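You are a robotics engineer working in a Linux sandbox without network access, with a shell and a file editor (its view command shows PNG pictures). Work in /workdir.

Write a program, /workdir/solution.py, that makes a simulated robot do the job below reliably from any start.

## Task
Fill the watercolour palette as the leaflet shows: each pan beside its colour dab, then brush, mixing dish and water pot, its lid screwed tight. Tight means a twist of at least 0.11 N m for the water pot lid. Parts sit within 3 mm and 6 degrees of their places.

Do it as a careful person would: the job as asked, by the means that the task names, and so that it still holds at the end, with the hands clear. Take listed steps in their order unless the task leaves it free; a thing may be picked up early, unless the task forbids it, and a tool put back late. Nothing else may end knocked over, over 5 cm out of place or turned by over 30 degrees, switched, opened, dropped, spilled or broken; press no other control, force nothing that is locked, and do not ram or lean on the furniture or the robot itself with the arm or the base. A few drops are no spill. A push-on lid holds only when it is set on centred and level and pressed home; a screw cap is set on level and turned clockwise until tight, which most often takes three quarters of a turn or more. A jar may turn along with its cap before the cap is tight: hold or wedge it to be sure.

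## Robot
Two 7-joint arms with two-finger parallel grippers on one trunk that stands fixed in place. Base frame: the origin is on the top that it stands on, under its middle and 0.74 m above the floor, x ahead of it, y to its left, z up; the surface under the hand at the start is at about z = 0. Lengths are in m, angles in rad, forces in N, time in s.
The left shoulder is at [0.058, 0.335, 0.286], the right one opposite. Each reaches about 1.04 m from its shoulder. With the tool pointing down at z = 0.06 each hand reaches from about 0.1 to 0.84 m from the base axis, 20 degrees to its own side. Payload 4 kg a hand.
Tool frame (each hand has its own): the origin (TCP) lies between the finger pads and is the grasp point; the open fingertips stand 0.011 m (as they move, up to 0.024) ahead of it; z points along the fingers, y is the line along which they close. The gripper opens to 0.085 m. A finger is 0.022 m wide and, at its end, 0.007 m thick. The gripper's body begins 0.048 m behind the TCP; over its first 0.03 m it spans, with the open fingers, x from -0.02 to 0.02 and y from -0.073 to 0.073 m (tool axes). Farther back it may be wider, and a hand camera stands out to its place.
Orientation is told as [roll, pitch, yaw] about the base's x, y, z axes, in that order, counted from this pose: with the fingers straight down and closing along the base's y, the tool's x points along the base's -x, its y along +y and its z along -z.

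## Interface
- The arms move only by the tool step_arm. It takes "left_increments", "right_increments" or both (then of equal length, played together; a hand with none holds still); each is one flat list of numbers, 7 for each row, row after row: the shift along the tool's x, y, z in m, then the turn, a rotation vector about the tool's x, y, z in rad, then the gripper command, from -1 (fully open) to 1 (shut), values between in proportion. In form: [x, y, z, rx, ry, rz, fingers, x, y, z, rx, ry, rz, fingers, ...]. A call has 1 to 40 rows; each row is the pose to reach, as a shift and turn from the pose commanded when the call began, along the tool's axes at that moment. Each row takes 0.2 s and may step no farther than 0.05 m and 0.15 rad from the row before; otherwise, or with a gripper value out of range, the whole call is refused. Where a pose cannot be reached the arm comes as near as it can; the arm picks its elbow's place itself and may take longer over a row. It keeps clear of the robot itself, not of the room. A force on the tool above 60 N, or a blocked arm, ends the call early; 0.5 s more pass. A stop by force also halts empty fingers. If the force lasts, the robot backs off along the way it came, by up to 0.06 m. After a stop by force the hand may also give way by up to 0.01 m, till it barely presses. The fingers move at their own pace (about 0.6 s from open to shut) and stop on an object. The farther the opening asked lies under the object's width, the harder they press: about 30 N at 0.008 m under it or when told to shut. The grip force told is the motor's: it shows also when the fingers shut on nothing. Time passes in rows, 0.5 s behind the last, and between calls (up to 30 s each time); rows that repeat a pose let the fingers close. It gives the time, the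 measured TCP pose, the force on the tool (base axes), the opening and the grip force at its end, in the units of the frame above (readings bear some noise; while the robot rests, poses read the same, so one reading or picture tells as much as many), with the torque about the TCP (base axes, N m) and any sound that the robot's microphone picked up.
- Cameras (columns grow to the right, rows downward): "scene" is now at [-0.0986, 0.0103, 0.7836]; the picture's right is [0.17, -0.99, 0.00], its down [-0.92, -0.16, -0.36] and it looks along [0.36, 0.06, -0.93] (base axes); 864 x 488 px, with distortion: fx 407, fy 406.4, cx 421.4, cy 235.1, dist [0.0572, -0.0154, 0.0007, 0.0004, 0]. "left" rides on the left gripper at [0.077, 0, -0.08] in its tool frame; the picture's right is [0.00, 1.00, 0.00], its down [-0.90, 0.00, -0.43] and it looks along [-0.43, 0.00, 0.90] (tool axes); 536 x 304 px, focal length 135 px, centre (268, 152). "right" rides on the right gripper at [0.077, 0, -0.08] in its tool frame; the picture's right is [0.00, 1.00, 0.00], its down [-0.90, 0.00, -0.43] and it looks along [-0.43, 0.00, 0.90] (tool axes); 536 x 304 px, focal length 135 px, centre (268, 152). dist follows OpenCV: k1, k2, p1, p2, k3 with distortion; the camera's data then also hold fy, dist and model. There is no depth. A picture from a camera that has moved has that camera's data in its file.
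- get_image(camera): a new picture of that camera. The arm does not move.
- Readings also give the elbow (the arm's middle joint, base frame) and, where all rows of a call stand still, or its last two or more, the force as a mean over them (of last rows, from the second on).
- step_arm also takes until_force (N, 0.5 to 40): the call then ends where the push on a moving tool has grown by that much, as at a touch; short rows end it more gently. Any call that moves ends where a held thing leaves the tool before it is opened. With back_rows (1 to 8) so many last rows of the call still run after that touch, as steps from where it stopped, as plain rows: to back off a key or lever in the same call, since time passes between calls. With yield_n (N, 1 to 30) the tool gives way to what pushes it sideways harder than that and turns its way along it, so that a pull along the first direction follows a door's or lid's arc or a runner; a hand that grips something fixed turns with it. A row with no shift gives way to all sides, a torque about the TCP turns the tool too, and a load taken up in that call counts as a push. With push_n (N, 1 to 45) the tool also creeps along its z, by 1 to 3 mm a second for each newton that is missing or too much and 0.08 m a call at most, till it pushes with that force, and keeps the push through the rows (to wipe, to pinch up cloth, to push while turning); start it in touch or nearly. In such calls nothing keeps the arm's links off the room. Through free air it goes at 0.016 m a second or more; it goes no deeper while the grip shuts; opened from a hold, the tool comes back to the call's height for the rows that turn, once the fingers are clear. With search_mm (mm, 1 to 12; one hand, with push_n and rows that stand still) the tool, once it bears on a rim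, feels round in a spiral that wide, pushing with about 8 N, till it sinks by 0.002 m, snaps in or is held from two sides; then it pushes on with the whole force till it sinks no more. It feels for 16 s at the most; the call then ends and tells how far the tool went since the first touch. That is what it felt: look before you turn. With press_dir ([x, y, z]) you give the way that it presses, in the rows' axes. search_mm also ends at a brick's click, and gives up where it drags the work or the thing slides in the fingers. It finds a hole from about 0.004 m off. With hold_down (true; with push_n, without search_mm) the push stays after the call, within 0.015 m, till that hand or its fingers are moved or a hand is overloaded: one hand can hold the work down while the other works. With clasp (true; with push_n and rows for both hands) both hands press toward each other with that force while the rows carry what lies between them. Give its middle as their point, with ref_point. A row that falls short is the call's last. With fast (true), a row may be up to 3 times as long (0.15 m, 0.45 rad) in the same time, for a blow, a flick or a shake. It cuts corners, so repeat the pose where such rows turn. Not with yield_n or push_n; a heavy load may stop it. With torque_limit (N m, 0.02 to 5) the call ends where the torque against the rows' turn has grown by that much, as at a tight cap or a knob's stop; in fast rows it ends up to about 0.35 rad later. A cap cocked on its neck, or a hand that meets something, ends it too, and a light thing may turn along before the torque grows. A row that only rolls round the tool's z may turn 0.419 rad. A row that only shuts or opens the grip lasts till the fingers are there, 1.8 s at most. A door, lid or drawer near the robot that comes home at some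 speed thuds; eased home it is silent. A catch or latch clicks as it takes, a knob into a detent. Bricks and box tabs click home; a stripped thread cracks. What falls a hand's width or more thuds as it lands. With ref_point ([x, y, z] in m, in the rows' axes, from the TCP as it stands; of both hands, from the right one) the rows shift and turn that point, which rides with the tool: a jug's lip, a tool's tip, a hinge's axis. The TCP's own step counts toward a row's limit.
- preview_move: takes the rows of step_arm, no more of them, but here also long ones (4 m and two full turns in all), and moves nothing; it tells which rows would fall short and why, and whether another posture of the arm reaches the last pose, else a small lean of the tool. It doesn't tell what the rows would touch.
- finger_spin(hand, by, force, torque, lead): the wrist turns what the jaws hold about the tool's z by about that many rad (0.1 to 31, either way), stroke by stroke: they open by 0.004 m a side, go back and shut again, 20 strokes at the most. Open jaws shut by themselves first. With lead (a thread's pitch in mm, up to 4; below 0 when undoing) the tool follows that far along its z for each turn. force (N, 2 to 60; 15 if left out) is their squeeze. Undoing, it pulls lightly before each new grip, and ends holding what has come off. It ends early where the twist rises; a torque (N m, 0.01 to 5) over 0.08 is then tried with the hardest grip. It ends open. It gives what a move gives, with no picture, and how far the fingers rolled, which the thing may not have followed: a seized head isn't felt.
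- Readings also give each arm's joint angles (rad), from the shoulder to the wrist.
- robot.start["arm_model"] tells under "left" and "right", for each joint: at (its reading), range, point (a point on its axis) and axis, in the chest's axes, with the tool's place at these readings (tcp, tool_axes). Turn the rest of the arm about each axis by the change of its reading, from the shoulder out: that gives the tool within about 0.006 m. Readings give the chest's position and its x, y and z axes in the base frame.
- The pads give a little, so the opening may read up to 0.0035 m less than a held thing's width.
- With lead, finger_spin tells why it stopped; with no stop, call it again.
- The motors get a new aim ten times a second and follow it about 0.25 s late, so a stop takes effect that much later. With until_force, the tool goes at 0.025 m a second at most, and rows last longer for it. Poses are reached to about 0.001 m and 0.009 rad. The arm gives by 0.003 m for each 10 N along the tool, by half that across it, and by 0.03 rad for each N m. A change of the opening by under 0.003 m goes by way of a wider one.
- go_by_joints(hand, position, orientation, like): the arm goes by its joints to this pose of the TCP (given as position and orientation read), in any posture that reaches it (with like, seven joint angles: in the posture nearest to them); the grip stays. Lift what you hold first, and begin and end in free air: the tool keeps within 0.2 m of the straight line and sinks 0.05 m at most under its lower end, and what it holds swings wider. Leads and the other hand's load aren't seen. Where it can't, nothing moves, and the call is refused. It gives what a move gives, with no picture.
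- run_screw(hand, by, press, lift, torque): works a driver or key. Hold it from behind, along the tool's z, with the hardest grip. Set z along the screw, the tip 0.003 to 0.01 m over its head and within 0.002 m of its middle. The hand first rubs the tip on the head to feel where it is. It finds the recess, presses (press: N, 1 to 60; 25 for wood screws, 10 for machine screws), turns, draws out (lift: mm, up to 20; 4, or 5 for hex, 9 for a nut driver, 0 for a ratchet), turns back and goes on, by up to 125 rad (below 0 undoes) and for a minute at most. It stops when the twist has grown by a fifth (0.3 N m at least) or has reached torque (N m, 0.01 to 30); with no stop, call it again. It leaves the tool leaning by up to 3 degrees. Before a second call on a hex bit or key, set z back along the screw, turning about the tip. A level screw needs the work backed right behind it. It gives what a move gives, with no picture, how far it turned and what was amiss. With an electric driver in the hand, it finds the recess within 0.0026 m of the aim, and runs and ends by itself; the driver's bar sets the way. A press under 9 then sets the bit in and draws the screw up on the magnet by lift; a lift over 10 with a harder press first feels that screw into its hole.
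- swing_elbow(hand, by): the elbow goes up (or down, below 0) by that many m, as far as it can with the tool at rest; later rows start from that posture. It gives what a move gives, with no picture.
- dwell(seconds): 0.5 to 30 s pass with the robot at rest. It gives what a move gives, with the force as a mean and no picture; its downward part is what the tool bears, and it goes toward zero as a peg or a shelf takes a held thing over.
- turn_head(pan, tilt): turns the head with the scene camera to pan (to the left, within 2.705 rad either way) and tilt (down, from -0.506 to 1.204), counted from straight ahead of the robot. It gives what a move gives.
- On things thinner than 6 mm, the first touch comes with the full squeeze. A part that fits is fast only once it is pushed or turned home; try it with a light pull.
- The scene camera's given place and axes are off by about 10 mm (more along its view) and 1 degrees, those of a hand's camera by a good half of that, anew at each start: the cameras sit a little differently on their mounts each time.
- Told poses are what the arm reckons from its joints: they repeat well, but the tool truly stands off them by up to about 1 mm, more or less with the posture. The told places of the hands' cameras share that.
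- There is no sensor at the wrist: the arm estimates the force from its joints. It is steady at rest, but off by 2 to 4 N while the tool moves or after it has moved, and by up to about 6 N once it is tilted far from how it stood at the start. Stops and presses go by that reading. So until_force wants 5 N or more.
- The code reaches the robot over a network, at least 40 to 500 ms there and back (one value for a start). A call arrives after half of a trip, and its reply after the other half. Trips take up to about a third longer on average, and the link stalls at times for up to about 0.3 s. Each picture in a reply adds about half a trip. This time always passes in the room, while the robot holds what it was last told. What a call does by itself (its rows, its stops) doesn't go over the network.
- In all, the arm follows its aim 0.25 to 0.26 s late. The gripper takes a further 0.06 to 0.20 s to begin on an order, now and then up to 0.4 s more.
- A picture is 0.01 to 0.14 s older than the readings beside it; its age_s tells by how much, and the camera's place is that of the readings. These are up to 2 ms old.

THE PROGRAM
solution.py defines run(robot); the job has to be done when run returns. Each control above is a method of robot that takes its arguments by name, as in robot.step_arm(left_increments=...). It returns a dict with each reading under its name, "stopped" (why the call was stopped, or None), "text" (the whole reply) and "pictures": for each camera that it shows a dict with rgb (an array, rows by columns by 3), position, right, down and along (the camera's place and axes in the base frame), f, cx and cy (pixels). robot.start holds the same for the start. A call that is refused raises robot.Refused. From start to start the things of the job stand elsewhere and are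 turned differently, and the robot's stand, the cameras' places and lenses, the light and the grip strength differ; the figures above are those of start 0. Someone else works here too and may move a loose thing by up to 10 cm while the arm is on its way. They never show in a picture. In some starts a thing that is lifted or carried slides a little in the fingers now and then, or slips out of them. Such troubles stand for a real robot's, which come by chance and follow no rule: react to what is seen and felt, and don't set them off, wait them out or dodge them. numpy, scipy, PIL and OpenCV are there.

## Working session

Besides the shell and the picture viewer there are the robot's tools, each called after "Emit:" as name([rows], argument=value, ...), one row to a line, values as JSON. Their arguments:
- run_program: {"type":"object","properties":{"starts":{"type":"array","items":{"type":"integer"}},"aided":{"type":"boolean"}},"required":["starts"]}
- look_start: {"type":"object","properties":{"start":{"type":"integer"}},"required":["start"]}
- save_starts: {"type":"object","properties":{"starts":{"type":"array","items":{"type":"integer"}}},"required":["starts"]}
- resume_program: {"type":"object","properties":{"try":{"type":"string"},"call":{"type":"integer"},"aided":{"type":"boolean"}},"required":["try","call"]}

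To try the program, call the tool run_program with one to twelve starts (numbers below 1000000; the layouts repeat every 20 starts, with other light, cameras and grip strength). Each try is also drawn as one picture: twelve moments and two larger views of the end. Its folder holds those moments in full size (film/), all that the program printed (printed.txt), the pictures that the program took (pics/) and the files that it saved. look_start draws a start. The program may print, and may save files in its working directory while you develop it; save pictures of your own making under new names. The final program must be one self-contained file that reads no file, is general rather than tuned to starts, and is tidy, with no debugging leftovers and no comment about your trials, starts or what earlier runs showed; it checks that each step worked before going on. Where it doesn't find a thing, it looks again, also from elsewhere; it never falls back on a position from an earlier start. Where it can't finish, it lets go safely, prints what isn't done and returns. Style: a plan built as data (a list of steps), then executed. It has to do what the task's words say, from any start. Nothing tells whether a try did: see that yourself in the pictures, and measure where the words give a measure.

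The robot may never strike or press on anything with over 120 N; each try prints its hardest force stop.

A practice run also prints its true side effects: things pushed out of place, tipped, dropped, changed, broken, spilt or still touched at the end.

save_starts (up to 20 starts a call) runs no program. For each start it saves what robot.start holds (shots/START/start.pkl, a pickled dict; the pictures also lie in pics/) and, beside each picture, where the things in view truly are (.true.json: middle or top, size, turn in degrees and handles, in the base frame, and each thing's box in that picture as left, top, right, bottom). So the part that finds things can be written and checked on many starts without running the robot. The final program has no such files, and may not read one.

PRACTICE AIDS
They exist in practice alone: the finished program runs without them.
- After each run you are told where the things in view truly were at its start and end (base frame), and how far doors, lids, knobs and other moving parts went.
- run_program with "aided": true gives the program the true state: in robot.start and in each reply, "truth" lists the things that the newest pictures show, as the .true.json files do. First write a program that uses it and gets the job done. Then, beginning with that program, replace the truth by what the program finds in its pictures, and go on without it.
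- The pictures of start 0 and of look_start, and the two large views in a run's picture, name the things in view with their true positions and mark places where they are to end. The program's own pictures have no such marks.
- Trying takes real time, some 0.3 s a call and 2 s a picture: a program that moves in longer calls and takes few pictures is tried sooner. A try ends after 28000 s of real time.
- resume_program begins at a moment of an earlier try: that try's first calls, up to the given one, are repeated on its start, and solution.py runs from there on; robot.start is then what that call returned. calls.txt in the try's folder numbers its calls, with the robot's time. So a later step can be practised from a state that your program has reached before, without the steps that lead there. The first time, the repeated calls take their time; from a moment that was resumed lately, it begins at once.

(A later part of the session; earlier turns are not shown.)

```bash
cd /workdir/dev; cat p1_geometry.py p2_things.py p3_vision.py
```

```text
"""Fill the watercolour palette: twelve pans, brush, mixing dish, water pot and its lid.

The colour dabs on the palette calibrate the cameras and give the reference colours.
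Every part is measured from close by, gripped, measured again in the fingers, set down
by touch and checked in its place.  Poses are 4 x 4 matrices in the base frame.
"""
import contextlib
import functools
import itertools
from dataclasses import dataclass, field

import cv2
import numpy as np
from scipy.optimize import least_squares
from scipy.spatial.transform import Rotation


# ---------------------------------------------------------------- geometry

UP = np.array([0.0, 0.0, 1.0])


def frame(position=(0, 0, 0), turn=(0, 0, 0)):
    """Pose from a position and a rotation vector or matrix."""
    pose = np.eye(4)
    turn = np.asarray(turn, float)
    pose[:3, :3] = turn if turn.ndim == 2 else cv2.Rodrigues(turn)[0]
    pose[:3, 3] = position
    return pose


def flat(x, y, z, yaw=0.0):
    return frame((x, y, z), (0, 0, yaw))


def inverse(pose):
    return frame(-pose[:3, :3].T @ pose[:3, 3], pose[:3, :3].T)


def apply(pose, points):
    return np.asarray(points, float) @ pose[:3, :3].T + pose[:3, 3]


def raised(pose, by):
    return frame(UP * by) @ pose


def turn_of(pose):
    return Rotation.from_matrix(pose[:3, :3]).as_rotvec()


def yaw_of(pose):
    return np.arctan2(pose[1, 0] - pose[0, 1], pose[0, 0] + pose[1, 1])


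def tilt_of(pose):
    return np.arccos(np.clip(pose[2, 2], -1, 1))


def apart(a, b):
    """Level distance between two poses."""
    return np.linalg.norm(a[:2, 3] - b[:2, 3])


def blend(a, b, share):
    step = inverse(a) @ b
    return a @ frame(step[:3, 3] * share, turn_of(step) * share)


def wrap(angle):
    return (angle + np.pi) % (2 * np.pi) - np.pi


def unit(vectors):
    return vectors / np.maximum(np.linalg.norm(vectors, axis=-1, keepdims=True), 1e-12)


def lattice(xs, ys, zs):
    return np.stack(np.meshgrid(xs, ys, zs, indexing="ij"), -1).reshape(-1, 3).astype(float)


def oblong(half_x, half_y, z):
    return np.array([(half_x, half_y, z), (-half_x, half_y, z),
                     (-half_x, -half_y, z), (half_x, -half_y, z)])


def along_sides(corners, count):
    shares = (np.arange(count)[:, None, None] + 0.5) / count
    return (corners * (1 - shares) + np.roll(corners, -1, 0) * shares).reshape(-1, 3)


def ring(radius, z, count=24):
    angles = np.arange(count) * 2 * np.pi / count
    return np.c_[radius * np.cos(angles), radius * np.sin(angles), np.full(count, z)]


# ---------------------------------------------------------------- the things

# Rough colours, as shares of the palette's white, in the order of the dabs.
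PAINTS = {
    "yellow": (0.95, 0.78, 0.12), "orange": (0.92, 0.40, 0.11), "red": (0.76, 0.14, 0.13),
    "pink": (0.93, 0.40, 0.66), "purple": (0.32, 0.17, 0.58), "blue": (0.16, 0.26, 0.72),
    "teal": (0.11, 0.58, 0.59), "green": (0.20, 0.53, 0.15), "ochre": (0.88, 0.73, 0.38),
    "brown": (0.38, 0.20, 0.15), "grey": (0.48, 0.51, 0.56), "black": (0.11, 0.11, 0.12),
}
COLOURS = {**PAINTS, "brush": (0.36, 0.10, 0.11), "dish": (0.88, 0.81, 0.63),
           "pot": (0.22, 0.42, 0.52), "lid": (0.15, 0.15, 0.17), "white": (0.9, 0.9, 0.9)}

# The palette's frame lies on the table under the middle of the dabs.
FLOOR = 0.018
DABS = lattice([0.0573, -0.0573], 0.058 - 0.0232 * np.arange(6), [FLOOR + 0.0006])
TRAY = oblong(0.069, 0.114, FLOOR) - (0, 0.037, 0)
ROW = 0.0313
SEATS_Y = -0.114

QUARTER = np.pi / 2
UPRIGHT, ON_SIDE, ON_END, OVER = (0, 0, 0), (QUARTER, 0, 0), (0, QUARTER, 0), (np.pi, 0, 0)
TIPPED = 0.55
LEANING = ((0.35, 0, 0), (0, 0.35, 0), (0.7, 0, 0))


@dataclass(eq=False)
class Face:
    """How a part shows when it lies in certain ways: convex outlines of one colour.

    normal: the way that a flat face looks; None for the outline of a whole body.
    rimmed: a thin white line runs round it; blur then makes it look smaller than it is.
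    """
    outlines: list
    rests: tuple
    tolerance: float
    normal: tuple = None
    colour: str = None
    rimmed: bool = False

    def __post_init__(self):
        self.turns = np.array([(flat(0, 0, 0, yaw) @ frame(turn=rest))[:3, :3]
                               for rest in self.rests for yaw in np.radians(np.arange(0, 360, 6))])


@dataclass(eq=False)
class Kind:
    """A kind of part, in its own frame, which has the palette's axes once it is in place.

    patch: half the length and height of what the fingers can bear on, round each of the holds; the first is the best.
    sinks: how far it goes down past the rim of its seat.
    mouth: the radius and height of its open end, if it is hollow, and the least contrast that shows in it.
    """
    half: np.ndarray
    symmetry: int
    faces: list
    patch: tuple
    sinks: float
    holds: tuple = ((0, 0, 0),)
    mouth: tuple = None

    def __post_init__(self):
        self.half = np.array(self.half)
        x, y, z = self.half
        self.round = self.symmetry > 4
        self.corners = np.concatenate([ring(x, h) if self.round else oblong(x, y, h) for h in (-z, z)])

    def face(self, pose):
        """The face that shows from above."""
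        return max(self.faces, key=lambda face: pose[2, :3] @ face.normal if face.normal else 0.65)

    def bottom(self, pose):
        return apply(pose, self.corners)[:, 2].min()

    def equals(self, pose):
        """The poses that look the same as this one."""
        return [pose @ flat(0, 0, 0, 2 * np.pi * k / self.symmetry) for k in range(self.symmetry)]


def handle_ring(radius, y):
    return ring(radius, y, 12)[:, [0, 2, 1]]


PAN = Kind((0.015, 0.0095, 0.006), 2, patch=(0.0095, 0.006), sinks=0.0043, faces=[
    Face([np.r_[oblong(0.014, 0.0085, 0.0059), oblong(0.014, 0.0085, 0.0064)]],
         (UPRIGHT, *LEANING), 0.12, (0, 0, 1), rimmed=True),
    Face([lattice([-0.015, 0.015], [0.0095], [-0.006, 0.006])], (ON_SIDE,), 0.16, (0, 1, 0), "white"),
    Face([lattice([-0.015], [-0.0095, 0.0095], [-0.006, 0.006])], (ON_END,), 0.16, (-1, 0, 0), "white"),
    Face([oblong(0.015, 0.0095, -0.006)], (OVER,), 0.16, (0, 0, -1), "white")])
HANDLE = (-0.0283, 0.067)
BRUSH = Kind((0.0045, 0.067, 0.0045), 1, patch=(0.009, 0.002), sinks=0.0075,
             holds=((0, 0.007, -0.002), (0, -0.018, -0.002), (0, 0.032, -0.002)), faces=[
    Face([np.r_[handle_ring(0.0044, HANDLE[0]), handle_ring(0.0041, 0.035), handle_ring(0.0023, HANDLE[1])]],
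         (UPRIGHT,), 0.18)])
DISH = Kind((0.022, 0.022, 0.0075), 24, patch=(0.004, 0.007), sinks=0.0058, mouth=(0.0205, 0.007, 0.27), faces=[
    Face([ring(0.022, 0.0068), ring(0.019, 0.0068)], (UPRIGHT, LEANING[0]), 0.25, (0, 0, 1)),
    Face([ring(0.022, -0.0068)], (OVER,), 0.2, (0, 0, -1)),
    Face([np.r_[ring(0.022, -0.0072), ring(0.022, 0.0072)]], (ON_SIDE,), 0.2)])
POT = Kind((0.018, 0.018, 0.018), 4, patch=(0.011, 0.009), sinks=0.011, holds=((0, 0, -0.002),),
           mouth=(0.012, 0.018, 0.2), faces=[
    Face([np.r_[oblong(0.018, 0.018, -0.018), oblong(0.018, 0.018, 0.010), ring(0.014, 0.018)]],
         (UPRIGHT, ON_SIDE), 0.22)])
LID = Kind((0.017, 0.017, 0.0062), 24, patch=(0.004, 0.003), sinks=0.004, mouth=(0.013, -0.0062, 0.5), faces=[
    Face([np.r_[ring(0.017, -0.0062), ring(0.017, 0.0062)]], (UPRIGHT, LEANING[0], ON_SIDE), 0.15)])
KINDS = {**dict.fromkeys(PAINTS, PAN), "brush": BRUSH, "dish": DISH, "pot": POT, "lid": LID}

PLACES = {
    **{name: flat(np.sign(dab[0]) * ROW, dab[1], FLOOR + 0.006) for name, dab in zip(PAINTS, DABS)},
    "brush": flat(0, -0.009, FLOOR + 0.0115),
    "dish": flat(-ROW, SEATS_Y, FLOOR + 0.0075),
    "pot": flat(ROW, SEATS_Y, FLOOR + 0.018),
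    "lid": flat(ROW, SEATS_Y, FLOOR + 0.035),
}

# The leaflet's frame lies at the middle of its foot, with z up along its leaning face.
LEAFLET_LEAN = frame(turn=(0, 0.47, 0))
LEAFLET = np.array([(0, -0.21, 0.297), (0, -0.21, 0.002), (0, 0.21, 0.002), (0, 0.21, 0.297)])
BOARD_TOP = 0.006
BOARD = oblong(0.12, 0.125, BOARD_TOP)


# ---------------------------------------------------------------- pictures

CAMERA_IN_TOOL = frame((0.077, 0, -0.0803), (0, -0.4451, 0)) @ flat(0, 0, 0, np.pi / 2)


def fingertip(gap):
    """How far the fingertips stand ahead of the TCP at this opening."""
    return np.sqrt(0.057 ** 2 - (gap / 2 - 0.0055) ** 2) - 0.0326


@dataclass
class Camera:
    """What has been learnt about a camera: its mounting error and its colours."""
    mount: np.ndarray = field(default_factory=frame)
    white: np.ndarray = field(default_factory=lambda: np.full(3, 210.0))
    colours: dict = field(default_factory=lambda: {k: np.array(c) for k, c in COLOURS.items()})


class View:
    """One picture with the geometry of the camera that took it."""

    def __init__(self, picture, camera, tool=None, gap=None):
        self.camera, self.rgb = camera, np.asarray(picture["rgb"], np.float32)
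        axes = np.array([picture[k] for k in ("right", "down", "along")]).T
        self.told = frame(picture["position"], Rotation.from_matrix(axes).as_matrix())
        self.focal = np.array([picture["f"], picture.get("fy", picture["f"])])
        self.centre = np.array([picture["cx"], picture["cy"]]) - 0.5
        self.dist = np.asarray(picture.get("dist", np.zeros(5)), float)
        self.clear = np.ones(self.rgb.shape[:2], np.uint8)
        self.blobs = self.tool = None
        if tool is not None:
            self.told = blend(self.told, tool @ CAMERA_IN_TOOL, 0.5)
            self.tool = self.told @ inverse(CAMERA_IN_TOOL)
            self.mask_fingers(gap)

    @property
    def pose(self):
        return self.told @ self.camera.mount

    def mask_fingers(self, gap):
        tip = fingertip(gap)
        for side in (-1, 1):
            pad = lattice([-0.012, 0.012], side * (gap / 2 + np.array([0, 0.009])), [tip + 0.001, -0.02])
            link = np.r_[lattice([-0.016, 0.016], side * (gap / 2 + np.array([0.004, 0.018])), [tip - 0.018]),
                         lattice([-0.021, 0.021], [side * 0.01, side * 0.08], [-0.048])]
            for piece in (pad, link):
                hull = cv2.convexHull(np.round(self.project(apply(self.tool, piece))).astype(np.int32))
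                cv2.fillConvexPoly(self.clear, hull, 0)

    def project(self, points, pose=None):
        seen = apply(inverse(self.pose if pose is None else pose), points)
        xy = np.clip(seen[..., :2] / np.maximum(seen[..., 2:], 1e-3), -50, 50)
        if self.dist.any():
            k1, k2, p1, p2, k3 = self.dist
            r2 = np.minimum((xy ** 2).sum(-1, keepdims=True), 2.0)
            skew = np.array([p2, p1])
            xy = xy * (1 + r2 * (k1 + r2 * (k2 + r2 * k3)) + 2 * (xy @ skew)[..., None]) + r2 * skew
        return xy * self.focal + self.centre

    def on_level(self, pixels, z):
        """Where the rays through these pixels meet the level z."""
        xy = (np.asarray(pixels, float).reshape(-1, 2) - self.centre) / self.focal
        if self.dist.any():
            xy = cv2.undistortPoints(xy[:, None], np.eye(3), self.dist)[:, 0]
        pose = self.pose
        rays = np.c_[xy, np.ones(len(xy))] @ pose[:3, :3].T
        return pose[:3, 3] + rays * (z - pose[2, 3]) / np.minimum(rays[:, 2:], -1e-3)

    def shows(self, pixels):
        return pick(self.clear, pixels, cv2.INTER_NEAREST) > 0

    def colour_at(self, pixels):
        return pick(self.rgb, pixels) / self.camera.white


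def pick(image, pixels, method=cv2.INTER_LINEAR):
    """The image's values at a list or a grid of pixels."""
    grid = np.asarray(pixels, np.float32)
    values = cv2.remap(image, grid.reshape(-1, grid.shape[-2], 2), None, method)
    return values.reshape(grid.shape[:-1] + image.shape[2:])


def tone(colour):
    """Colour as hue and saturation, with a lesser weight on the brightness."""
    total = np.sum(colour, -1, keepdims=True) + 0.15
    return np.concatenate([(np.asarray(colour) + 0.05) / total, 0.13 * np.log(total)], -1)


def tone_gap(a, b):
    return np.linalg.norm(tone(a) - tone(b), axis=-1)


# ---------------------------------------------------------------- the palette

def spot_palette(view, near=(0.35, 0.0), reach=0.45):
    """Rough pose of the palette: where the pattern of dabs fits best."""
    step = 0.002
    span = np.arange(-reach - 0.09, reach + 0.09, step)
    grid = lattice(near[0] + span, near[1] + span, DABS[:1, 2]).reshape(len(span), len(span), 3)
    pixels = view.project(grid)
    top = view.colour_at(pixels).astype(np.float32)
    white = cv2.blur(cv2.dilate(top, np.ones((9, 9))), (5, 5))
    tones, shown = tone(top / np.maximum(white, 0.2)), view.shows(pixels)
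    likeness = [shown * np.exp(-((tones - tone(c)) ** 2).sum(-1) / (0.6 * tone_gap(c, np.ones(3))) ** 2)
                for c in PAINTS.values()]
    rim = 43
    size = len(span) - 2 * rim
    best, pose = 3.0, None
    for yaw in np.radians(np.arange(-180, 180, 2)):
        offsets = np.round(apply(flat(0, 0, 0, yaw), DABS)[:, :2] / step).astype(int) + rim
        score = sum(image[i:i + size, j:j + size] for image, (i, j) in zip(likeness, offsets))
        _, peak, _, (j, i) = cv2.minMaxLoc(cv2.blur(score, (3, 3)))
        if peak > best:
            best, pose = peak, flat(*grid[i + rim, j + rim, :2], 0, yaw)
    return pose


def trace_dab(view, palette, middle):
    """Pixel of the middle, colour and surrounding white of the dab near this point, or None."""
    spokes = ring(1, 0, 40) * (0.005, 0.0085, 0)
    radii = np.linspace(0, 1.7, 52)
    each = np.arange(len(spokes))
    for _ in range(4):
        pixels = view.project(apply(palette, middle + spokes[:, None] * radii[:, None]))
        if not view.shows(pixels[:, :42]).all():
            return None
        colours = view.colour_at(pixels)
        colour = np.median(colours[:, :14], (0, 1))
        change = np.linalg.norm(colours - colour, axis=-1)
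        level = max(0.5 * np.median(change[:, 38:45]), 0.04)
        edge = np.argmax(change > level, 1)
        inner, outer = change[each, edge - 1], change[each, edge]
        radius = radii[edge - 1] + radii[1] * np.clip((level - inner) / (outer - inner + 1e-9), 0, 1)
        moments = cv2.moments((spokes[:, :2] * radius[:, None] * 1000).astype(np.float32))
        if moments["m00"] < 20:
            return None
        middle = middle + np.array([moments["m10"], moments["m01"], 0]) / moments["m00"] / 1000
    least = 60 if view.tool is None else 100  # square mm; from as far as the head, blur makes a dab look smaller
    if (edge > 0).all() and least < moments["m00"] < 175:
        return view.project(apply(palette, middle)), colour, np.median(colours[:, 40:46], (0, 1))
    return None


def trace_dabs(view, palette):
    """The dabs that show whole and in their own colours: {index: (pixel, colour, white)}."""
    found = {}
    for index, name in enumerate(PAINTS):
        dab = trace_dab(view, palette, DABS[index])
        if dab and tone_gap(dab[1] / dab[2], view.camera.colours[name]) < 0.16:
            found[index] = dab
    return found


def dab_errors(view, dabs, palette, camera_pose=None):
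    pixels = np.array([dab[0] for dab in dabs.values()])
    return (view.project(apply(palette, DABS[list(dabs)]), camera_pose) - pixels).ravel()


def fit_palette(view, palette, least):
    """The palette's pose, refined on at least so many dabs in one view; None if they are not there."""
    dabs = trace_dabs(view, palette)
    if len(dabs) < least:
        return None
    for stiffness in (200, 10):
        fit = least_squares(lambda x: np.r_[dab_errors(view, dabs, palette @ flat(*x[:2], 0, x[2])), stiffness * x[2]],
                            np.zeros(3), loss="soft_l1", f_scale=0.2, x_scale=(1, 1, 10))
        if np.median(abs(fit.fun)) < 0.3 and (len(dabs) > 3 or abs(fit.x).max() < 0.002):
            return palette @ flat(*fit.x[:2], 0, fit.x[2])
    return None


def fit_mount(sightings, palette, palette_known=False):
    """A camera's mount and the palette's pose from (view, dabs) pairs, and the worst view's misfit."""
    slack = 1e-5 if palette_known else 1.0
    scale = np.array([0.008] * 3 + [0.015] * 3 + [slack] * 3)

    def poses(x):
        x = x * scale
        return frame(x[:3], x[3:6]), palette @ flat(x[6], x[7], 0, x[8])

    def errors(x):
        mount, pose = poses(x)
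        return np.concatenate([dab_errors(v, dabs, pose, v.told @ mount) for v, dabs in sightings] + [0.3 * x])

    fit = least_squares(errors, least_squares(errors, np.zeros(9), x_scale="jac").x,
                        loss="soft_l1", f_scale=0.4, x_scale="jac")
    mount, pose = poses(fit.x)
    return mount, pose, max(np.median(abs(dab_errors(v, dabs, pose, v.told @ mount))) for v, dabs in sightings)


def fit_camera(camera, sightings, palette, palette_known=False):
    """Learn a camera's mount and colours from (view, dabs) pairs; gives the palette's pose."""
    camera.mount, pose, _ = fit_mount(sightings, palette, palette_known)
    for index, name in enumerate(PAINTS):
        seen = [dabs[index][1] / dabs[index][2] for _, dabs in sightings if index in dabs]
        if seen:
            camera.colours[name] = np.median(seen, 0)
    camera.white = camera.white * np.median([dab[2] for _, dabs in sightings for dab in dabs.values()], 0)
    return pose
```

```bash
cd /workdir/dev; cat p4_parts.py
```

```text
# ---------------------------------------------------------------- finding parts

COMPASS = ring(1, 0, 24)[:, :2]
WORKSPACE = np.array([(-0.05, -0.75), (0.75, 0.75)])
REDNESS = (1, -2, 1)


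@dataclass(eq=False)
class Blob:
    middle: np.ndarray
    extent: np.ndarray
    colour: np.ndarray
    flaw: float


@dataclass(eq=False)
class Guess:
    """A possible pose of a part; the lower the cost, the likelier it is."""
    name: str
    pose: np.ndarray
    cost: float

    @property
    def colour(self):
        return KINDS[self.name].face(self.pose).colour or self.name


def centred(extent):
    """Middle of a convex shape, from its extents along COMPASS, and the extents about that middle."""
    middle = extent @ COMPASS * 2 / len(COMPASS)
    return middle, extent - middle @ COMPASS.T


def find_blobs(view):
    """Compact patches in the workspace that stand out in brightness or in hue."""
    if view.blobs is not None:
        return view.blobs
    colour = (view.rgb / view.camera.white).astype(np.float32)
    soft = cv2.GaussianBlur(colour, (0, 0), 0.5)
    red, green, blue = np.moveaxis(soft / (soft.sum(-1, keepdims=True) + 0.25), -1, 0)
    slope = np.sqrt(sum((cv2.Sobel(colour, cv2.CV_32F, *way) ** 2).sum(-1) for way in ((1, 0), (0, 1)))) / 8
    finder = cv2.MSER_create(delta=3, min_area=18, max_area=7000, max_variation=0.7, min_diversity=0.15)
    blobs = {}
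    for channel in (210 * np.sqrt(soft.mean(-1)), 100 + 290 * (red - blue),
                    110 + 300 * (red - green), 100 + 360 * (green - blue)):
        for region, box in zip(*finder.detectRegions(np.clip(channel, 0, 255).astype(np.uint8))):
            hull = cv2.convexHull(region)[:, 0]
            filled = len(region) / (cv2.contourArea(hull) + cv2.arcLength(hull, True) / 2 + 1)
            key = (*(box // 2), round(filled * 6))
            if key in blobs or view.clear[region[:, 1], region[:, 0]].mean() < 0.85:
                continue
            middle, extent = centred((hull @ COMPASS.T).max(0) + 0.4)
            place = view.on_level(middle, 0.015)[0, :2]
            if filled > 0.35 and (place > WORKSPACE[0]).all() and (place < WORKSPACE[1]).all():
                crisp = np.median(slope[hull[:, 1], hull[:, 0]])
                depth = (extent - (region - middle) @ COMPASS.T).min(1)
                core = region[depth >= min(2.0, np.median(depth))]
                blobs[key] = Blob(middle, extent, np.median(colour[core[:, 1], core[:, 0]], 0),
                                  2.5 * max(0, 0.92 - filled) + 0.04 / (crisp + 0.005))
    view.blobs = list(blobs.values())
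    return view.blobs


def find_rims(view, bounds):
    """Bright rings of the size of the dish's rim, as blobs."""
    step, margin, height = 0.001, 26, 0.019
    xs, ys = (np.arange(low - 0.03, high + 0.03, step) for low, high in bounds.T)
    grid = lattice(xs, ys, [height]).reshape(len(xs), len(ys), 3)
    top = pick(view.rgb.mean(-1), view.project(grid)) / np.float32(view.camera.white.mean())

    def shifted(offset):
        i, j = np.round(offset / step).astype(int) + margin
        return top[i:i + len(xs) - 2 * margin, j:j + len(ys) - 2 * margin]

    score = sum(np.clip(shifted(0.0205 * way) - np.maximum(shifted(0.0175 * way) - 0.02, shifted(0.0238 * way)),
                        -0.02, 0.07) for way in COMPASS) / (0.07 * len(COMPASS))
    rims = []
    for _ in range(3):
        _, peak, _, (j, i) = cv2.minMaxLoc(score)
        cv2.circle(score, (j, i), 15, 0, -1)
        centre = grid[i + margin, j + margin]
        if peak > 0.35:
            extent = (view.project(centre + ring(0.022, 0)) @ COMPASS.T).max(0)
            colour = np.median(view.colour_at(view.project(centre + ring(0.0205, 0))), 0)
            rims.append(Blob(*centred(extent), colour, 5 * max(0, 0.8 - peak)))
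    return rims


def guess_poses(view, name, ground, near=None, within=0.05):
    """Poses of a part that would explain some blob, the likeliest first; ground(point) is a height."""
    kind, guesses = KINDS[name], []
    blobs = find_blobs(view)
    if kind is DISH:
        blobs = blobs + find_rims(view, WORKSPACE if near is None else near[:2] + [[-within], [within]])
    if near is not None and blobs:
        places = view.on_level([blob.middle for blob in blobs], near[2])
        blobs = [b for b, place in zip(blobs, places) if np.linalg.norm(place - near) < within]
    for face in kind.faces if blobs else []:
        gaps = tone_gap(np.array([blob.colour for blob in blobs]), view.camera.colours[face.colour or name])
        shapes = face.outlines[0] @ face.turns.transpose(0, 2, 1)
        heights = -(kind.corners @ face.turns[:, 2].T).min(0)
        for blob, gap in zip(blobs, gaps):
            if gap > 0.17:
                continue
            level = ground(view.on_level(blob.middle, 0.02)[0])
            point = view.on_level(blob.middle, level + heights[0] + shapes[0, :, 2].mean())[0]
            scale = (view.project(point + np.eye(3) * 0.001) - view.project(point)) / 0.001
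            offsets, extents = centred((shapes @ (scale @ COMPASS.T)).max(1))
            misfit = np.sqrt(((extents - blob.extent) ** 2).mean(1)) / (0.35 + 0.05 * blob.extent.mean())
            for rest, some in zip(face.rests, np.split(np.arange(len(misfit)), len(face.rests))):
                k = some[misfit[some].argmin()]
                if misfit[k] < 3.5:
                    place = view.on_level(blob.middle - offsets[k], level + heights[k])[0]
                    cost = gap / 0.045 + misfit[k] + blob.flaw + min(1.5, 1.5 * np.linalg.norm(rest))
                    guesses.append(Guess(name, frame(place, face.turns[k]), cost))
    kept = []
    for guess in sorted(guesses, key=lambda g: g.cost):
        if not any(apart(guess.pose, k.pose) < 0.008 and np.allclose(guess.pose[2, :3], k.pose[2, :3]) for k in kept):
            kept.append(guess)
            if len(kept) == 30:
                break
    return kept


def outline_points(view, shape, pose):
    """Points (in the part's frame) along a shape's outline in a view, and their outward normals."""
    pixels = view.project(apply(pose, shape))
    order = cv2.convexHull(pixels.astype(np.float32), returnPoints=False)[:, 0]
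    onward = np.roll(order, -1)
    sides = pixels[onward] - pixels[order]
    ends = np.r_[0, np.cumsum(np.linalg.norm(sides, axis=1) + 1e-6)]
    count = int(np.clip(ends[-1] / 1.6, 24, 200))
    along = np.interp((np.arange(count) + 0.5) * ends[-1] / count, ends, np.arange(len(ends)))
    side, share = along.astype(int), (along % 1)[:, None]
    return shape[order[side]] * (1 - share) + shape[onward[side]] * share, unit(sides[side, ::-1] * (1, -1))


def find_edges(view, name, face, pose, search, shades):
    """Match a part's outline to the edges in a view: points, normals, edge pixels and weights."""
    points, normals = map(np.concatenate, zip(*(outline_points(view, s, pose) for s in face.outlines)))
    pixels = view.project(apply(pose, points))
    step = 0.25
    across = np.arange(-search - 4, search + 4.01, step)
    rays = pixels[:, None] + normals[:, None] * across[:, None]
    colours = view.colour_at(rays)
    colour = view.camera.colours[face.colour or name]
    change = np.roll(colours, -2, 1) - np.roll(colours, 2, 1)
    slope = np.maximum(change @ unit(1.05 - colour), 0) if face.rimmed else np.linalg.norm(change, axis=-1)
    slope[:, :5] = slope[:, -5:] = 0
    unlike = tone(colours)[:, :, None] - tone(np.outer(shades, colour))
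    own = 1 / (1 + (unlike ** 2 @ (1, 1, 1, 0.5)).min(-1) / face.tolerance ** 2)
    inside, outside = np.roll(own, 5, 1), np.roll(own, -4, 1)
    strength = np.sqrt(slope) * inside ** 2 * np.clip(1 + inside - outside, 0.3, 2)
    each = np.arange(len(points))
    shifts = lattice(*[np.arange(-search, search + 0.01, 0.5)] * 2, [0])[:, :2]
    shifts = shifts[np.linalg.norm(shifts, axis=1) <= search]
    columns = np.round((shifts @ normals.T - across[0]) / step).astype(int)
    expected = across[columns[strength[each, columns].sum(1).argmax()]]
    peaks = (slope >= np.roll(slope, 1, 1)) & (slope > np.roll(slope, -1, 1))
    score = strength * peaks * np.exp(-((across - expected[:, None]) / 1.8) ** 2)
    best = np.clip(score.argmax(1), 5, len(across) - 6)
    window = best[:, None] + np.arange(-3, 4)
    crest = np.maximum(slope[each[:, None], window] - 0.5 * slope[each, best, None], 1e-9)
    found = pixels + normals * ((crest * across[window]).sum(1) / crest.sum(1))[:, None]
    weights = np.clip(slope[each, best] / 0.04 - 0.5, 0, 1) * np.clip(inside[each, best] * 4 - 0.6, 0, 1)
    return points, normals, found, weights


def fit_part(views, name, pose, spread, search, held=False):
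    """Fit a part's pose to its outline in the views; gives it and the least share that matched.

    spread: how far the pose may be off, as three shifts and three turns in the base's axes,
    or in the tool's for a part that is held, and so lies in the fingers' shadow.
    """
    face = KINDS[name].face(pose)
    anchor = frame(pose[:3, 3], views[0].tool[:3, :3] if held else np.eye(3))
    if name == "brush":
        anchor, spread = pose, spread * (1, 1, 1, 1, 0, 1)
    local = inverse(anchor) @ pose
    bias, slack = (0.3, 0.25) if face.rimmed else (0, 0.1)
    x = np.zeros(6 + 3 * len(views))

    def posed(x):
        return anchor @ frame(x[:3] * spread[:3], x[3:6] * spread[3:]) @ local

    def misses(x):
        now = posed(x)
        return [((view.project(apply(now, points)) + 0.1 * own[:2] - found) * normals).sum(1) - bias - slack * own[2]
                for view, own, (points, normals, found, _) in zip(views, x[6:].reshape(-1, 3), edges)]

    def errors(x):
        return np.concatenate([m * e[3] * s for m, e, s in zip(misses(x), edges, shown)])

    shades, units = (1, 0.45, 0.2) if held else (1, 0.55), np.eye(len(x))
    for reach, scale in ((search, 2.0), (1, 1.2), (0, 0.7), (0, 0.45)):
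        edges = [find_edges(view, name, face, posed(x), reach, shades) for view in views]
        shown = [view.shows(e[2]) | held for view, e in zip(views, edges)]
        for _ in range(3):
            error = errors(x)
            slopes = np.array([(errors(x + d) - error) / 0.01 for d in units * 0.01])
            weighted = slopes / (1 + (error / max(scale, 1.5 * np.median(abs(error)))) ** 2) * 2
            x = x - np.linalg.solve(weighted @ slopes.T + units, weighted @ error + x)
    matched = [((abs(m) < 0.7) * e[3] * s).sum() / max(s.sum(), 0.7 * len(s))
               for m, e, s in zip(misses(x), edges, shown)]
    pose = align_brush(views, posed(x)) if name == "brush" else posed(x)
    return pose, min(matched) - 0.05 * max(0, abs(x[6:]).max() - 5)


def along_brush(view, pose, ys, aside=0.0, above=0.0):
    """The colours on a line beside or in front of a brush's axis, and where that line shows."""
    toward = unit(apply(inverse(pose), view.pose[:3, 3]) * (1, 0, 1))
    pixels = view.project(apply(pose, lattice([0], ys, [0]) + above * toward + aside * np.cross(toward, (0, 1, 0))))
    return view.colour_at(pixels), view.shows(pixels)


def align_brush(views, pose):
    """A brush's pose, slid along itself onto its red handle and turned with its tip the right way."""
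    def handle_shows(view):
        colours, shown = along_brush(view, pose, np.mean(HANDLE) + shifts)
        return shown * (np.clip(colours @ REDNESS / (colours.sum(1) + 0.05), 0, 0.3) - 0.15)

    def tip_shows(view, pose):
        (left, tip, right), shown = zip(*(along_brush(view, pose, HANDLE[0] - np.linspace(0.006, 0.032, 20), aside)
                                          for aside in (-0.0065, 0, 0.0065)))
        contrast = np.linalg.norm([left - tip, right - tip], axis=2).min(0)
        contrast /= np.linalg.norm(left + right, axis=1) + 0.1
        return np.all(shown, 0) @ (np.minimum(contrast, 0.25) - 0.09)

    shifts = np.arange(-100, 101) * 0.001
    covered = np.convolve(sum(map(handle_shows, views)), np.ones(95), "same")
    pose = pose @ frame((0, shifts[np.argmax(covered - abs(shifts))], 0))
    pose = max(pose, pose @ flat(0, sum(HANDLE), 0, np.pi), key=lambda p: sum(tip_shows(view, p) for view in views))
    shifts, found, weights = np.linspace(-0.008, 0.008, 65), [0], [0.01]
    for view in views:
        colours, shown = zip(*(along_brush(view, pose, HANDLE[0] + shifts, aside, 0.0036)
                               for aside in (-0.0015, 0, 0.0015)))
        rise = np.gradient(sum(colours) @ REDNESS)
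        found.append(np.average(shifts, weights=np.maximum(rise - 0.3 * rise.max(), 1e-9)))
        slant = unit(apply(inverse(pose), view.pose[:3, 3]) - (0, HANDLE[0], 0))[1]
        weights.append(np.all(shown) / (0.15 + slant ** 2))
    return pose @ frame((0, np.average(found, weights=weights), 0))


def spread(level, height, tilt, yaw):
    return np.array([level, level, height, tilt, tilt, yaw]) + 1e-6


def facing(view, pose, normal):
    return pose[:3, :3] @ normal @ unit(view.pose[:3, 3] - pose[:3, 3])


def top_colour(view, pan):
    points = apply(pan, lattice(np.linspace(-0.01, 0.01, 7), np.linspace(-0.005, 0.005, 4), [0.0062]))
    return np.median(view.colour_at(view.project(points)), 0)


def paint_in(views, pan):
    """The name of the paint in a pan, judged against its white rim; None if it is no paint."""
    rims = apply(pan, [along_sides(oblong(0.0145 + d, 0.009 + d, 0.0055), 8) for d in np.linspace(-8e-4, 8e-4, 5)])
    gaps = dict.fromkeys([*PAINTS, None], 0)
    for view in views:
        colour = top_colour(view, pan) / (np.percentile(view.colour_at(view.project(rims)).mean(-1).max(0), 65) + 0.01)
        for name in gaps:
            gaps[name] += tone_gap(colour, view.camera.colours.get(name, np.ones(3))) / len(views)
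    name = min(gaps, key=gaps.get)
    return name if gaps[name] < 0.15 else None


def paint_side(views, pan):
    """The pose of a pan that stands on an edge, turned so that its top is where the paint shows."""
    def whiteness(pose):
        view = max(views, key=lambda view: facing(view, pose, UP))
        colour = top_colour(view, pose) + 0.01
        return colour.min() ** 2 / colour.max() if facing(view, pose, UP) > 0.25 else 0.085

    return min(pan, pan @ frame(turn=np.pi * np.array(PAN.face(pan).normal)), key=whiteness)


def mouth_side(views, kind, pose):
    """The pose of a hollow part, turned so that its mouth is at the end that shows a shaded inner wall."""
    radius, height, contrast = kind.mouth
    votes = 0.1 * len(views) * (abs(pose[2, 2]) < 0.7)
    for view in views:
        eye = unit(apply(inverse(pose), view.pose[:3, 3]))
        rim = ring(radius, np.copysign(height, eye[2]))
        arcs = rim[rim[:, :2] @ unit(eye[:2]) < -0.3 * radius] * np.linspace((0.45, 0.45, 1), (1, 1, 1), 8)[:, None]
        light = np.log(view.colour_at(view.project(apply(pose, arcs))).mean(-1) + 0.01)
        if abs(eye[2]) > 0.3:
            votes += np.sign(eye[2] * height) * (min(np.ptp(np.median(light - light[-1], 1)), 0.9) - contrast)
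    return pose if votes >= 0 else pose @ frame(turn=OVER)


def in_sight(view, name, pose):
    return view.shows(view.project(apply(pose, KINDS[name].face(pose).outlines[0]))).all()


def levelled(pose):
    """The pose turned so that its steepest axis is plumb."""
    steepest = abs(pose[2, :3]).argmax()
    across = np.cross(pose[:3, steepest] * np.sign(pose[2, steepest]), UP)
    turn = frame(turn=unit(across) * np.arcsin(np.linalg.norm(across)))
    return frame(pose[:3, 3], (turn @ pose)[:3, :3])


def casts_shade(views, pan):
    """Whether the upright sides of a tipped pan look darker than its top, as those of a solid thing do."""
    def light(view, normal):
        points = PAN.half * (normal + lattice(*[[-0.6, 0, 0.6]] * 3) * (normal == 0))
        return view.colour_at(view.project(apply(pan, points))).min(-1)

    top, normals = np.array(PAN.face(pan).normal), np.r_[np.eye(3), -np.eye(3)]
    darker = [light(view, normal) < 0.92 * np.median(light(view, top)) for view in views for normal in normals
              if normal @ top == 0 and facing(view, pan, normal) > 0.2]
    return bool(darker) and np.mean(darker) > 0.6


def measure_part(views, known, ground, possible):
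    """A part's pose from close views of where it is thought to be; None if it is not there."""
    kind = KINDS[known.name]

    def guesses():
        yield known
        nearby = ([g for g in guess_poses(view, known.name, ground, known.pose[:3, 3]) if possible(kind, g.pose)][:4]
                  for view in views)
        yield from sorted(sum(nearby, []), key=lambda g: g.cost)
        if kind is POT and best and tilt_of(best.pose) > TIPPED:
            yield from [Guess("pot", best.pose @ frame(turn=turn), 0) for turn in (ON_SIDE, ON_END, OVER)]
        if kind is PAN and best and tilt_of(best.pose) > 2.5:  # a pan's rim has the same outline as its underside
            upright = best.pose @ frame(turn=OVER)
            yield Guess(paint_in(views, upright) or "grey", upright, 0)

    best = None
    for guess in guesses():
        pose, matched = fit_part(views, guess.name, guess.pose, spread(0.005, 0.006, 0.15, 0.2), 5)
        if kind.face(pose) is not kind.face(guess.pose):
            continue
        if matched < 0.85 or kind is not PAN:
            pose = mouth_side(views, kind, pose) if kind.mouth else pose
            pose, matched = fit_part(views, guess.name, pose, spread(0.005, 0.006, 0.2, 0.2), 2)
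        face = kind.face(pose)
        cost = 1 - matched + 0.15 * (tilt_of(pose) > 1)
        if (matched > (0.75 if kind is PAN and tilt_of(pose) > TIPPED else 0.5)
                and (best is None or cost < best.cost - 0.02) and possible(kind, pose)
                and (face.normal is None or all(facing(view, pose, face.normal) > 0.15 for view in views))
                and (not face.rimmed or paint_in(views, pose))
                and (not face.colour or ground(pose[:3, 3]) < FLOOR or casts_shade(views, pose))):
            best = Guess(guess.name, pose, cost)
            if cost < 0.15:
                break
    return best


def settle(views, guess, ground):
    """Lay a measured part level, and on the ground, where the views leave room for that."""
    name, kind = guess.name, KINDS[guess.name]
    lean = np.arccos(min(1, abs(guess.pose[2, :3]).max())) * kind.half.max()
    pose, matched = fit_part(views, name, levelled(guess.pose), spread(0.003, 0.003, 0, 0.1), 1)
    sunk = ground(pose[:3, 3]) - kind.bottom(pose)
    if lean > (0.0026 if 1 - matched < guess.cost + 0.06 or abs(sunk) < 0.001 else 0.0016):
        return Guess(name, raised(guess.pose, max(0, -kind.bottom(guess.pose))), guess.cost)
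    if -0.003 < sunk < 0.0045:
        pose, _ = fit_part(views, name, raised(pose, sunk), spread(0.003, 0, 0, 0.1), 1)
    return Guess(name, pose, guess.cost)
```

```bash
cd /workdir/dev; cat p8_bench.py
```

```text
# ---------------------------------------------------------------- keeping track of things

POST = [Solid(frame(), (0.064, 0.064, 0.03), True, 0.02),
        Solid(frame((0.005, 0, 0)), (0.07, 0.03, 0.1), berth=0.02),
        rod(np.zeros(3), np.array([-0.09, 0, 0.5]), 0.035)]
TABLE = Solid(frame((0, 0, -0.5)), (2, 2, 0.501))
LIKELY, CONCEIVABLE = 5.5, 11
LOOKOUTS = np.r_[lattice([0.08], [0.47, 0.2, -0.2, -0.47], [0]), lattice([0.27, 0.5], [0.4, -0.2, -0.5], [0]),
                 lattice([0.2, 0.42], [0.1], [0])]


class Bench:
    """What is known about the things on the table, and the ways to find out more."""

    def __init__(self, robot):
        self.robot = robot
        self.arms = [Arm(robot, "left", 1), Arm(robot, "right", -1)]
        self.head = Camera()
        self.palette = None
        self.boards, self.fixtures, self.hindrances = [], [], []
        self.loose, self.placed = {}, set()
        self.refuted, self.fallen = [], {}
        self.tight = False

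    def place_of(self, name):
        return self.palette @ PLACES[name]

    def poses(self):
        return {**{name: guess.pose for name, guess in self.loose.items()},
                **{name: self.place_of(name) for name in self.placed}}

    def ground(self, point):
        """The height of the palette, board or table under a point."""
        for pose, corners in [(self.palette, TRAY), *((board, BOARD) for board in self.boards)]:
            local = (point[:2] - pose[:2, 3]) @ pose[:2, :2]
            if min(*(corners[0, :2] - local), *(local - corners[2, :2])) > 0.004:
                return corners[0, 2]
        return 0.0

    def possible(self, kind, pose, sure=()):
        """Whether a part could lie at this pose, given the parts that are in place or otherwise sure."""
        floor = FLOOR if self.ground(pose[:3, 3]) == FLOOR else 0
        parts = [solid for name, at in self.poses().items() for solid in part_solids(name, at)
                 if name in (*self.placed, *sure) and {kind, KINDS[name]} != {POT, LID}]
        core = apply(pose, np.concatenate([share * kind.corners for share in (0, 0.3, 0.6)]))
        return (-0.004 < kind.bottom(levelled(pose)) - floor < 0.04
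                and Room(POST + self.fixtures + parts).gaps(core).min() > -0.004)

    def sits(self, found):
        """Whether a measured part is in its place."""
        kind = KINDS[found.name]
        off = inverse(self.place_of(found.name)) @ found.pose
        turn = 0 if kind.round else abs(wrap(yaw_of(off) * kind.symmetry)) / kind.symmetry
        proud = apply(off, kind.corners * (1, 1, 0))[:, 2].max()
        aside, above = (0.002, 0.0038) if kind is BRUSH else (0.0024, 0.0025)
        return (np.hypot(*off[:2, 3]) < aside and proud < above and turn < 0.1 and tilt_of(off) < 0.2
                and (kind is not LID or self.tight))

    def sits_as_well(self, views, found):
        """Whether a part that is measured just off its place fits the views no worse when put there."""
        place = self.place_of(found.name)
        if apart(found.pose, place) > 0.005 or tilt_of(found.pose) > TIPPED:
            return False
        pose, matched = fit_part(views, found.name, place, spread(0.0007, 0.0002, 0.005, 0.02), 1)
        return 1 - matched < found.cost + 0.04 and self.sits(Guess(found.name, pose, 0))

    def room(self, arm=None, without=None, boards=True):
        """Everything that an arm has to keep clear of."""
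        solids = [TABLE, *POST, *self.fixtures, *self.hindrances]
        solids += [] if self.palette is None else palette_solids(self.palette)
        solids += [s for board in self.boards if boards for s in board_solids(board)]
        solids += [s for other in self.arms for s in other.solids(other is not arm)]
        solids += [s for name, pose in self.poses().items() if name != without for s in part_solids(name, pose)]
        return Room(solids)

    def travel(self, arm, tool, opening=None):
        arm.travel(tool, self.room(arm), opening)

    def park(self, *arms):
        for arm in arms:
            if steps_between(arm.aim, arm.home, 0.02) > 1:
                self.travel(arm, arm.home, LOOK_OPENING)
                arm.untangle()

    def use(self, arm):
        self.park(*(other for other in self.arms if other is not arm or other.tangled()))
        self.arm = arm

    def nearest_arm(self, point):
        def cost(arm):
            distance = np.linalg.norm(point[:2] - arm.shoulder[:2])
            return max(0, 0.3 - distance, 3 * (distance - 0.52)) + 0.1 * (arm is not self.arm)

        return min(self.arms, key=cost)

    def look_from(self, tool, opening=LOOK_OPENING):
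        self.travel(self.arm, tool, opening)
        return self.arm.look()

    def look_at(self, point, offsets, wish=lambda tool, ray: 0):
        return self.look_from(vantage(self.arm, self.room(self.arm), point, offsets, wish))

    def overview(self, pan=0.0, tilt=1.15):
        self.park(*self.arms)
        self.robot.turn_head(pan=pan, tilt=tilt)
        return View(self.robot.get_image(camera="scene")["pictures"]["scene"], self.head)

    def survey(self):
        """Find the palette, calibrate all cameras on it and list what lies around it."""
        view = self.sight_palette()
        sightings = [(view, trace_dabs(view, self.palette))]
        fit_camera(self.head, sightings, self.palette, True)
        self.note_fixtures(view)
        for arm in reversed(self.arms):
            self.calibrate(arm)
        self.head.mount = fit_mount(sightings, self.palette, True)[0]
        view = self.overview()
        again = spot_palette(view)
        if again is not None and apart(again, self.palette) > 0.012:
            raise Setback("the palette has moved")
        self.head.colours = self.arm.camera.colours
        self.note_fixtures(view)
        self.take_stock(view)

    def sight_palette(self):
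        for pan in (0.0, 0.5, -0.5):
            view = self.overview(pan)
            palette = spot_palette(view)
            if palette is not None and len(trace_dabs(view, palette)) >= 3:
                self.palette = palette
                return view
        raise Setback("the palette is not to be seen")

    def note_fixtures(self, view):
        leaflet = find_leaflet(view, self.palette)
        self.boards = find_boards(view)
        self.fixtures = [Solid(flat(x, y, 0), (0.023, 0.023, z), True, 0.015) for x, y, z in find_clutter(view)]
        self.fixtures += wall_solids(find_wall(view, self.palette))
        self.fixtures += [] if leaflet is None else leaflet_solids(leaflet)

    def calibrate(self, arm):
        """Learn a hand camera's mount from views of the dabs with the hand turned all ways."""
        self.use(arm)
        sightings = []
        twists = arm.side * np.array([-2.0, -1.0, 0.0, 1.0, 2.0, 1.5, 0.5, -0.5, -1.5])
        for twist, spot in zip(twists, itertools.cycle((0, 2, 0, 3, 0))):
            try:
                view = self.look_at(apply(self.palette, UP * FLOOR), CLOSE[spot::len(IN_SIGHT)][1:],
                                    lambda tool, ray: 3 * abs(arm.twist(tool) - twist))
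            except Setback:
                continue
            rough = spot_palette(view, self.palette[:2, 3], 0.12)
            dabs = {} if rough is None else trace_dabs(view, rough)
            if len(dabs) < 3:
                continue
            if fit_mount(sightings + [(view, dabs)], rough)[2] > 0.6:
                sightings = []
            sightings.append((view, dabs))
            arm.camera.mount, self.palette, _ = fit_mount(sightings, rough)
            sightings = [(view, trace_dabs(view, self.palette) or dabs) for view, dabs in sightings]
            if len(sightings) == 5:
                self.palette = fit_camera(arm.camera, sightings, self.palette)
                return
        raise Setback(f"the {arm.name} camera's views of the palette do not agree")

    def track_palette(self, view):
        """Update the palette's pose from a view; tells whether it was seen."""
        palette = fit_palette(view, self.palette, 2)
        if palette is None:
            rough = spot_palette(view, self.palette[:2, 3], 0.13)
            palette = None if rough is None else fit_palette(view, rough, 5)
        if palette is not None:
            self.palette = palette
        return palette is not None

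    def find_palette(self):
        """Look for the palette's dabs from above it, or else with the head."""
        view = self.look_at(self.palette[:3, 3], FAR, lambda tool, ray: 4 * unseen(tool, apply(self.palette, DABS)))
        if not self.track_palette(view):
            self.sight_palette()
            raise Setback("the palette has moved")

    def misses(self, guess):
        """How often a close look has not borne out a guess like this one."""
        return sum(apart(miss.pose, guess.pose) < 0.015 for miss in self.refuted if miss.colour == guess.colour)

    def doubt(self, guess):
        """What speaks against a guess beyond its looks."""
        point = guess.pose[:3, 3]
        levels = {self.ground(beside) for beside in point + ring(0.03, 0, 8)}
        unpropped = (0.2 < tilt_of(guess.pose) < 1 and levels in ({0}, {BOARD_TOP})
                     and all(apart(guess.pose, pose) > 0.035 for pose in self.poses().values()))
        like_a_cell = guess.colour in ("white", "grey") and self.ground(point) == FLOOR
        by_fixture = Room(POST + self.fixtures).distances(point[None]).min() < 0.012
        doubt = 2.5 * self.misses(guess) + 2 * unpropped + 3 * like_a_cell + 1.5 * by_fixture
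        if guess.colour == "white":
            doubt += 1.2 + min(self.misses(guess), 2) + 2 * (point[0] < 0.1)
        if guess.name in self.fallen:
            doubt += np.clip((apart(guess.pose, self.fallen[guess.name]) - 0.13) / 0.05, -1, 2)
        return doubt

    def candidates(self, view, name, limit, count):
        """Guesses at a part's pose from one view, their costs raised by all that speaks against them."""
        room = self.room(None if view.camera is self.head else self.arm)
        guesses = [Guess(name, g.pose, g.cost + self.doubt(g)) for g in guess_poses(view, name, self.ground)]
        guesses = [g for g in guesses if g.cost < limit and self.placed.isdisjoint(self.overlapping(g))
                   and not room.hides(view.pose[:3, 3], g.pose[:3, 3] + UP * 0.005, 0.03)]
        for guess in sorted(guesses, key=lambda g: g.cost)[:count]:
            pose, matched = fit_part([view], name, guess.pose, spread(0.003, 0.001, 0.03, 0.2), 2)
            odd = view.camera is not self.head and KINDS[name].face(pose).rimmed and paint_in([view], pose) != name
            yield Guess(name, pose, guess.cost + 5 * (1 - matched) + 2 * odd)

    def adopt(self, guess, limit):
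        """Take a part to lie where a guess says, unless it is accounted for or another is likelier there."""
        rivals = [self.loose[name].cost if name in self.loose else 0 for name in self.overlapping(guess)]
        if guess.cost < limit and all(2 * guess.cost + 1 - rival < limit for rival in rivals):
            if guess.name not in self.poses():
                self.loose[guess.name] = guess

    def take_stock(self, *views):
        """Note the likely places of the parts that are unaccounted for."""
        guesses = [guess for name in KINDS if name not in self.poses()
                   for view in views for guess in self.candidates(view, name, LIKELY, 4)]
        for guess in sorted(guesses, key=lambda g: g.cost):
            self.adopt(guess, LIKELY)

    def overlapping(self, guess):
        """The other parts that are thought to be at the very place of this one."""
        return [name for name, pose in self.poses().items()
                if name != guess.name and np.linalg.norm((pose - guess.pose)[:3, 3] * (1, 1, 1.5)) < 0.016]

    def search(self, name):
        """Look for a part: with the head, then round where it fell, then all over the table."""
        def shows_it(view):
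            guesses.extend(self.candidates(view, name, CONCEIVABLE, 10))
            self.take_stock(view)
            return self.confirm(name)

        guesses, overview = [], self.overview()
        self.note_fixtures(overview)
        if shows_it(overview):
            return
        rounds = [(apply(self.fallen[name], ring(0.06, 0, 4)), NEAR, 8)] if name in self.fallen else []
        for points, offsets, count in rounds + [(LOOKOUTS, FAR, 25)]:
            for point in points:
                self.use(self.nearest_arm(point))
                with contextlib.suppress(Setback):
                    if shows_it(self.look_at(point, offsets)):
                        return
            untried = (guess for guess in sorted(guesses, key=lambda g: g.cost) if not self.misses(guess))
            for guess in itertools.islice(untried, count):
                self.adopt(guess, CONCEIVABLE)
                if self.confirm(name):
                    return
        self.refuted.clear()
        raise Setback("it is not to be seen")

    def confirm(self, name):
        """Take a close look at where a part is thought to be, if anywhere; tells whether it was found."""
        for _ in range(3):
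            if name in self.loose:
                self.use(self.nearest_arm(self.loose[name].pose[:3, 3]))
                with contextlib.suppress(Setback):
                    self.measure(name, first=True)
                    return True
        self.loose.pop(name, None)
        return name in self.placed

    def measure(self, name, stance=None, first=False):
        """Measure a loose part in two close views, the first or the last from a given stance."""
        known, arm = self.loose[name], self.arm
        point, axis = known.pose[:3, 3], known.pose[:3, 2]
        on_edge = abs(axis[2]) < 0.7
        axis = axis * np.sign(axis @ (eye_of(arm.aim) - point if on_edge else UP))
        corners = apply(known.pose, KINDS[name].corners)
        blind = known.pose[:3, 1] * (name == "brush")

        def from_front(tool, ray):
            return 10 * max(0, (0.45 if on_edge else 0.7) - axis @ ray) + 4 * unseen(tool, corners)

        def from_aside(tool, ray):
            alike = np.dot(*(unit(way - way @ blind * blind) for way in (ray, eye_of(stance.tool) - point)))
            return (from_front(tool, -ray if on_edge else ray) + arm.effort(tool, stance.tool)
                    + 30 * max(0, alike - 0.85))

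        stance = stance or Stance(vantage(arm, self.room(arm), point, CLOSE, from_front), LOOK_OPENING, 0)
        looks = [lambda: self.look_at(point, CLOSE, from_aside), lambda: self.look_from(stance.tool, stance.opening)]
        views = [look() for look in (looks[::-1] if first else looks)]
        if apart(known.pose, self.palette) < 0.16:
            self.track_palette(max(views, key=lambda view: len(trace_dabs(view, self.palette))))
        self.revise(views, known)
        self.note_neighbours(views, name, point)
        if name not in self.poses():
            self.refuted.append(known)
            self.take_stock(*views)
            raise Setback("it is not where it was thought to be")

    def revise(self, views, known, *sure):
        """Put what close views show in the place of a guess."""
        found = measure_part(views, known, self.ground, functools.partial(self.possible, sure=sure))
        if self.loose.get(known.name) is known:
            del self.loose[known.name]
        if found and found.name in PAINTS:
            if PAN.face(found.pose).colour:
                found.pose = paint_side(views, found.pose)
            else:
                found.name = paint_in(views, found.pose)
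        if found is None or found.name in self.placed:
            return
        for name in self.overlapping(found):
            self.loose.pop(name, None)
        if self.sits(found) or self.sits_as_well(views, found):
            self.loose.pop(found.name, None)
            self.placed.add(found.name)
        else:
            self.loose[found.name] = settle(views, found, self.ground)

    def note_neighbours(self, views, name, point):
        for other in [other for other in KINDS if other not in self.placed | {name}]:
            known = self.loose.get(other)
            if known and np.linalg.norm(known.pose[:3, 3] - point) < 0.07:
                if all(in_sight(view, other, known.pose) for view in views):
                    self.revise(views, known, name)
                if not self.overlapping(known) and any(
                        g.cost < 4 for view in views for g in guess_poses(view, other, self.ground, point, 0.08)):
                    self.loose.setdefault(other, known)
            else:
                for guess in guess_poses(views[-1], other, self.ground, point, 0.07)[:1]:
                    if guess.cost + self.doubt(guess) < 2.5 and guess.colour == other:
                        self.revise(views, guess, name)

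    def free_spots(self, name, near, arm):
        """Level, free spots for a part, those near a point and handy for an arm first."""
        radius = np.hypot(*KINDS[name].half[:2]) + 0.01
        spots = lattice(np.arange(0.14, 0.46, 0.015), np.arange(-0.36, 0.36, 0.015), [0])
        space = self.room(self.arm, name, boards=False).distances(spots + UP * 0.01)[1:].min(0)
        for board in self.boards:
            beyond = (abs(apply(inverse(board), spots)) - BOARD[0])[:, :2].max(1)
            spots[beyond < 0, 2] = BOARD_TOP
            space = np.minimum(space, abs(beyond))
        reach = np.linalg.norm(spots[:, :2] - arm.shoulder[:2], axis=1)
        costs = (np.linalg.norm(spots - near, axis=1) - 8 * np.minimum(space, radius + 0.025)
                 + 5 * np.maximum(abs(reach - 0.43) - 0.13, 0) + 5 * np.maximum(0.19 - np.hypot(*spots.T[:2]), 0))
        chosen = []
        for index in np.argsort(costs):
            if space[index] > min(radius, 0.04) and all(np.linalg.norm(spots[index] - c) > 0.08 for c in chosen):
                chosen.append(spots[index])
        return chosen
```

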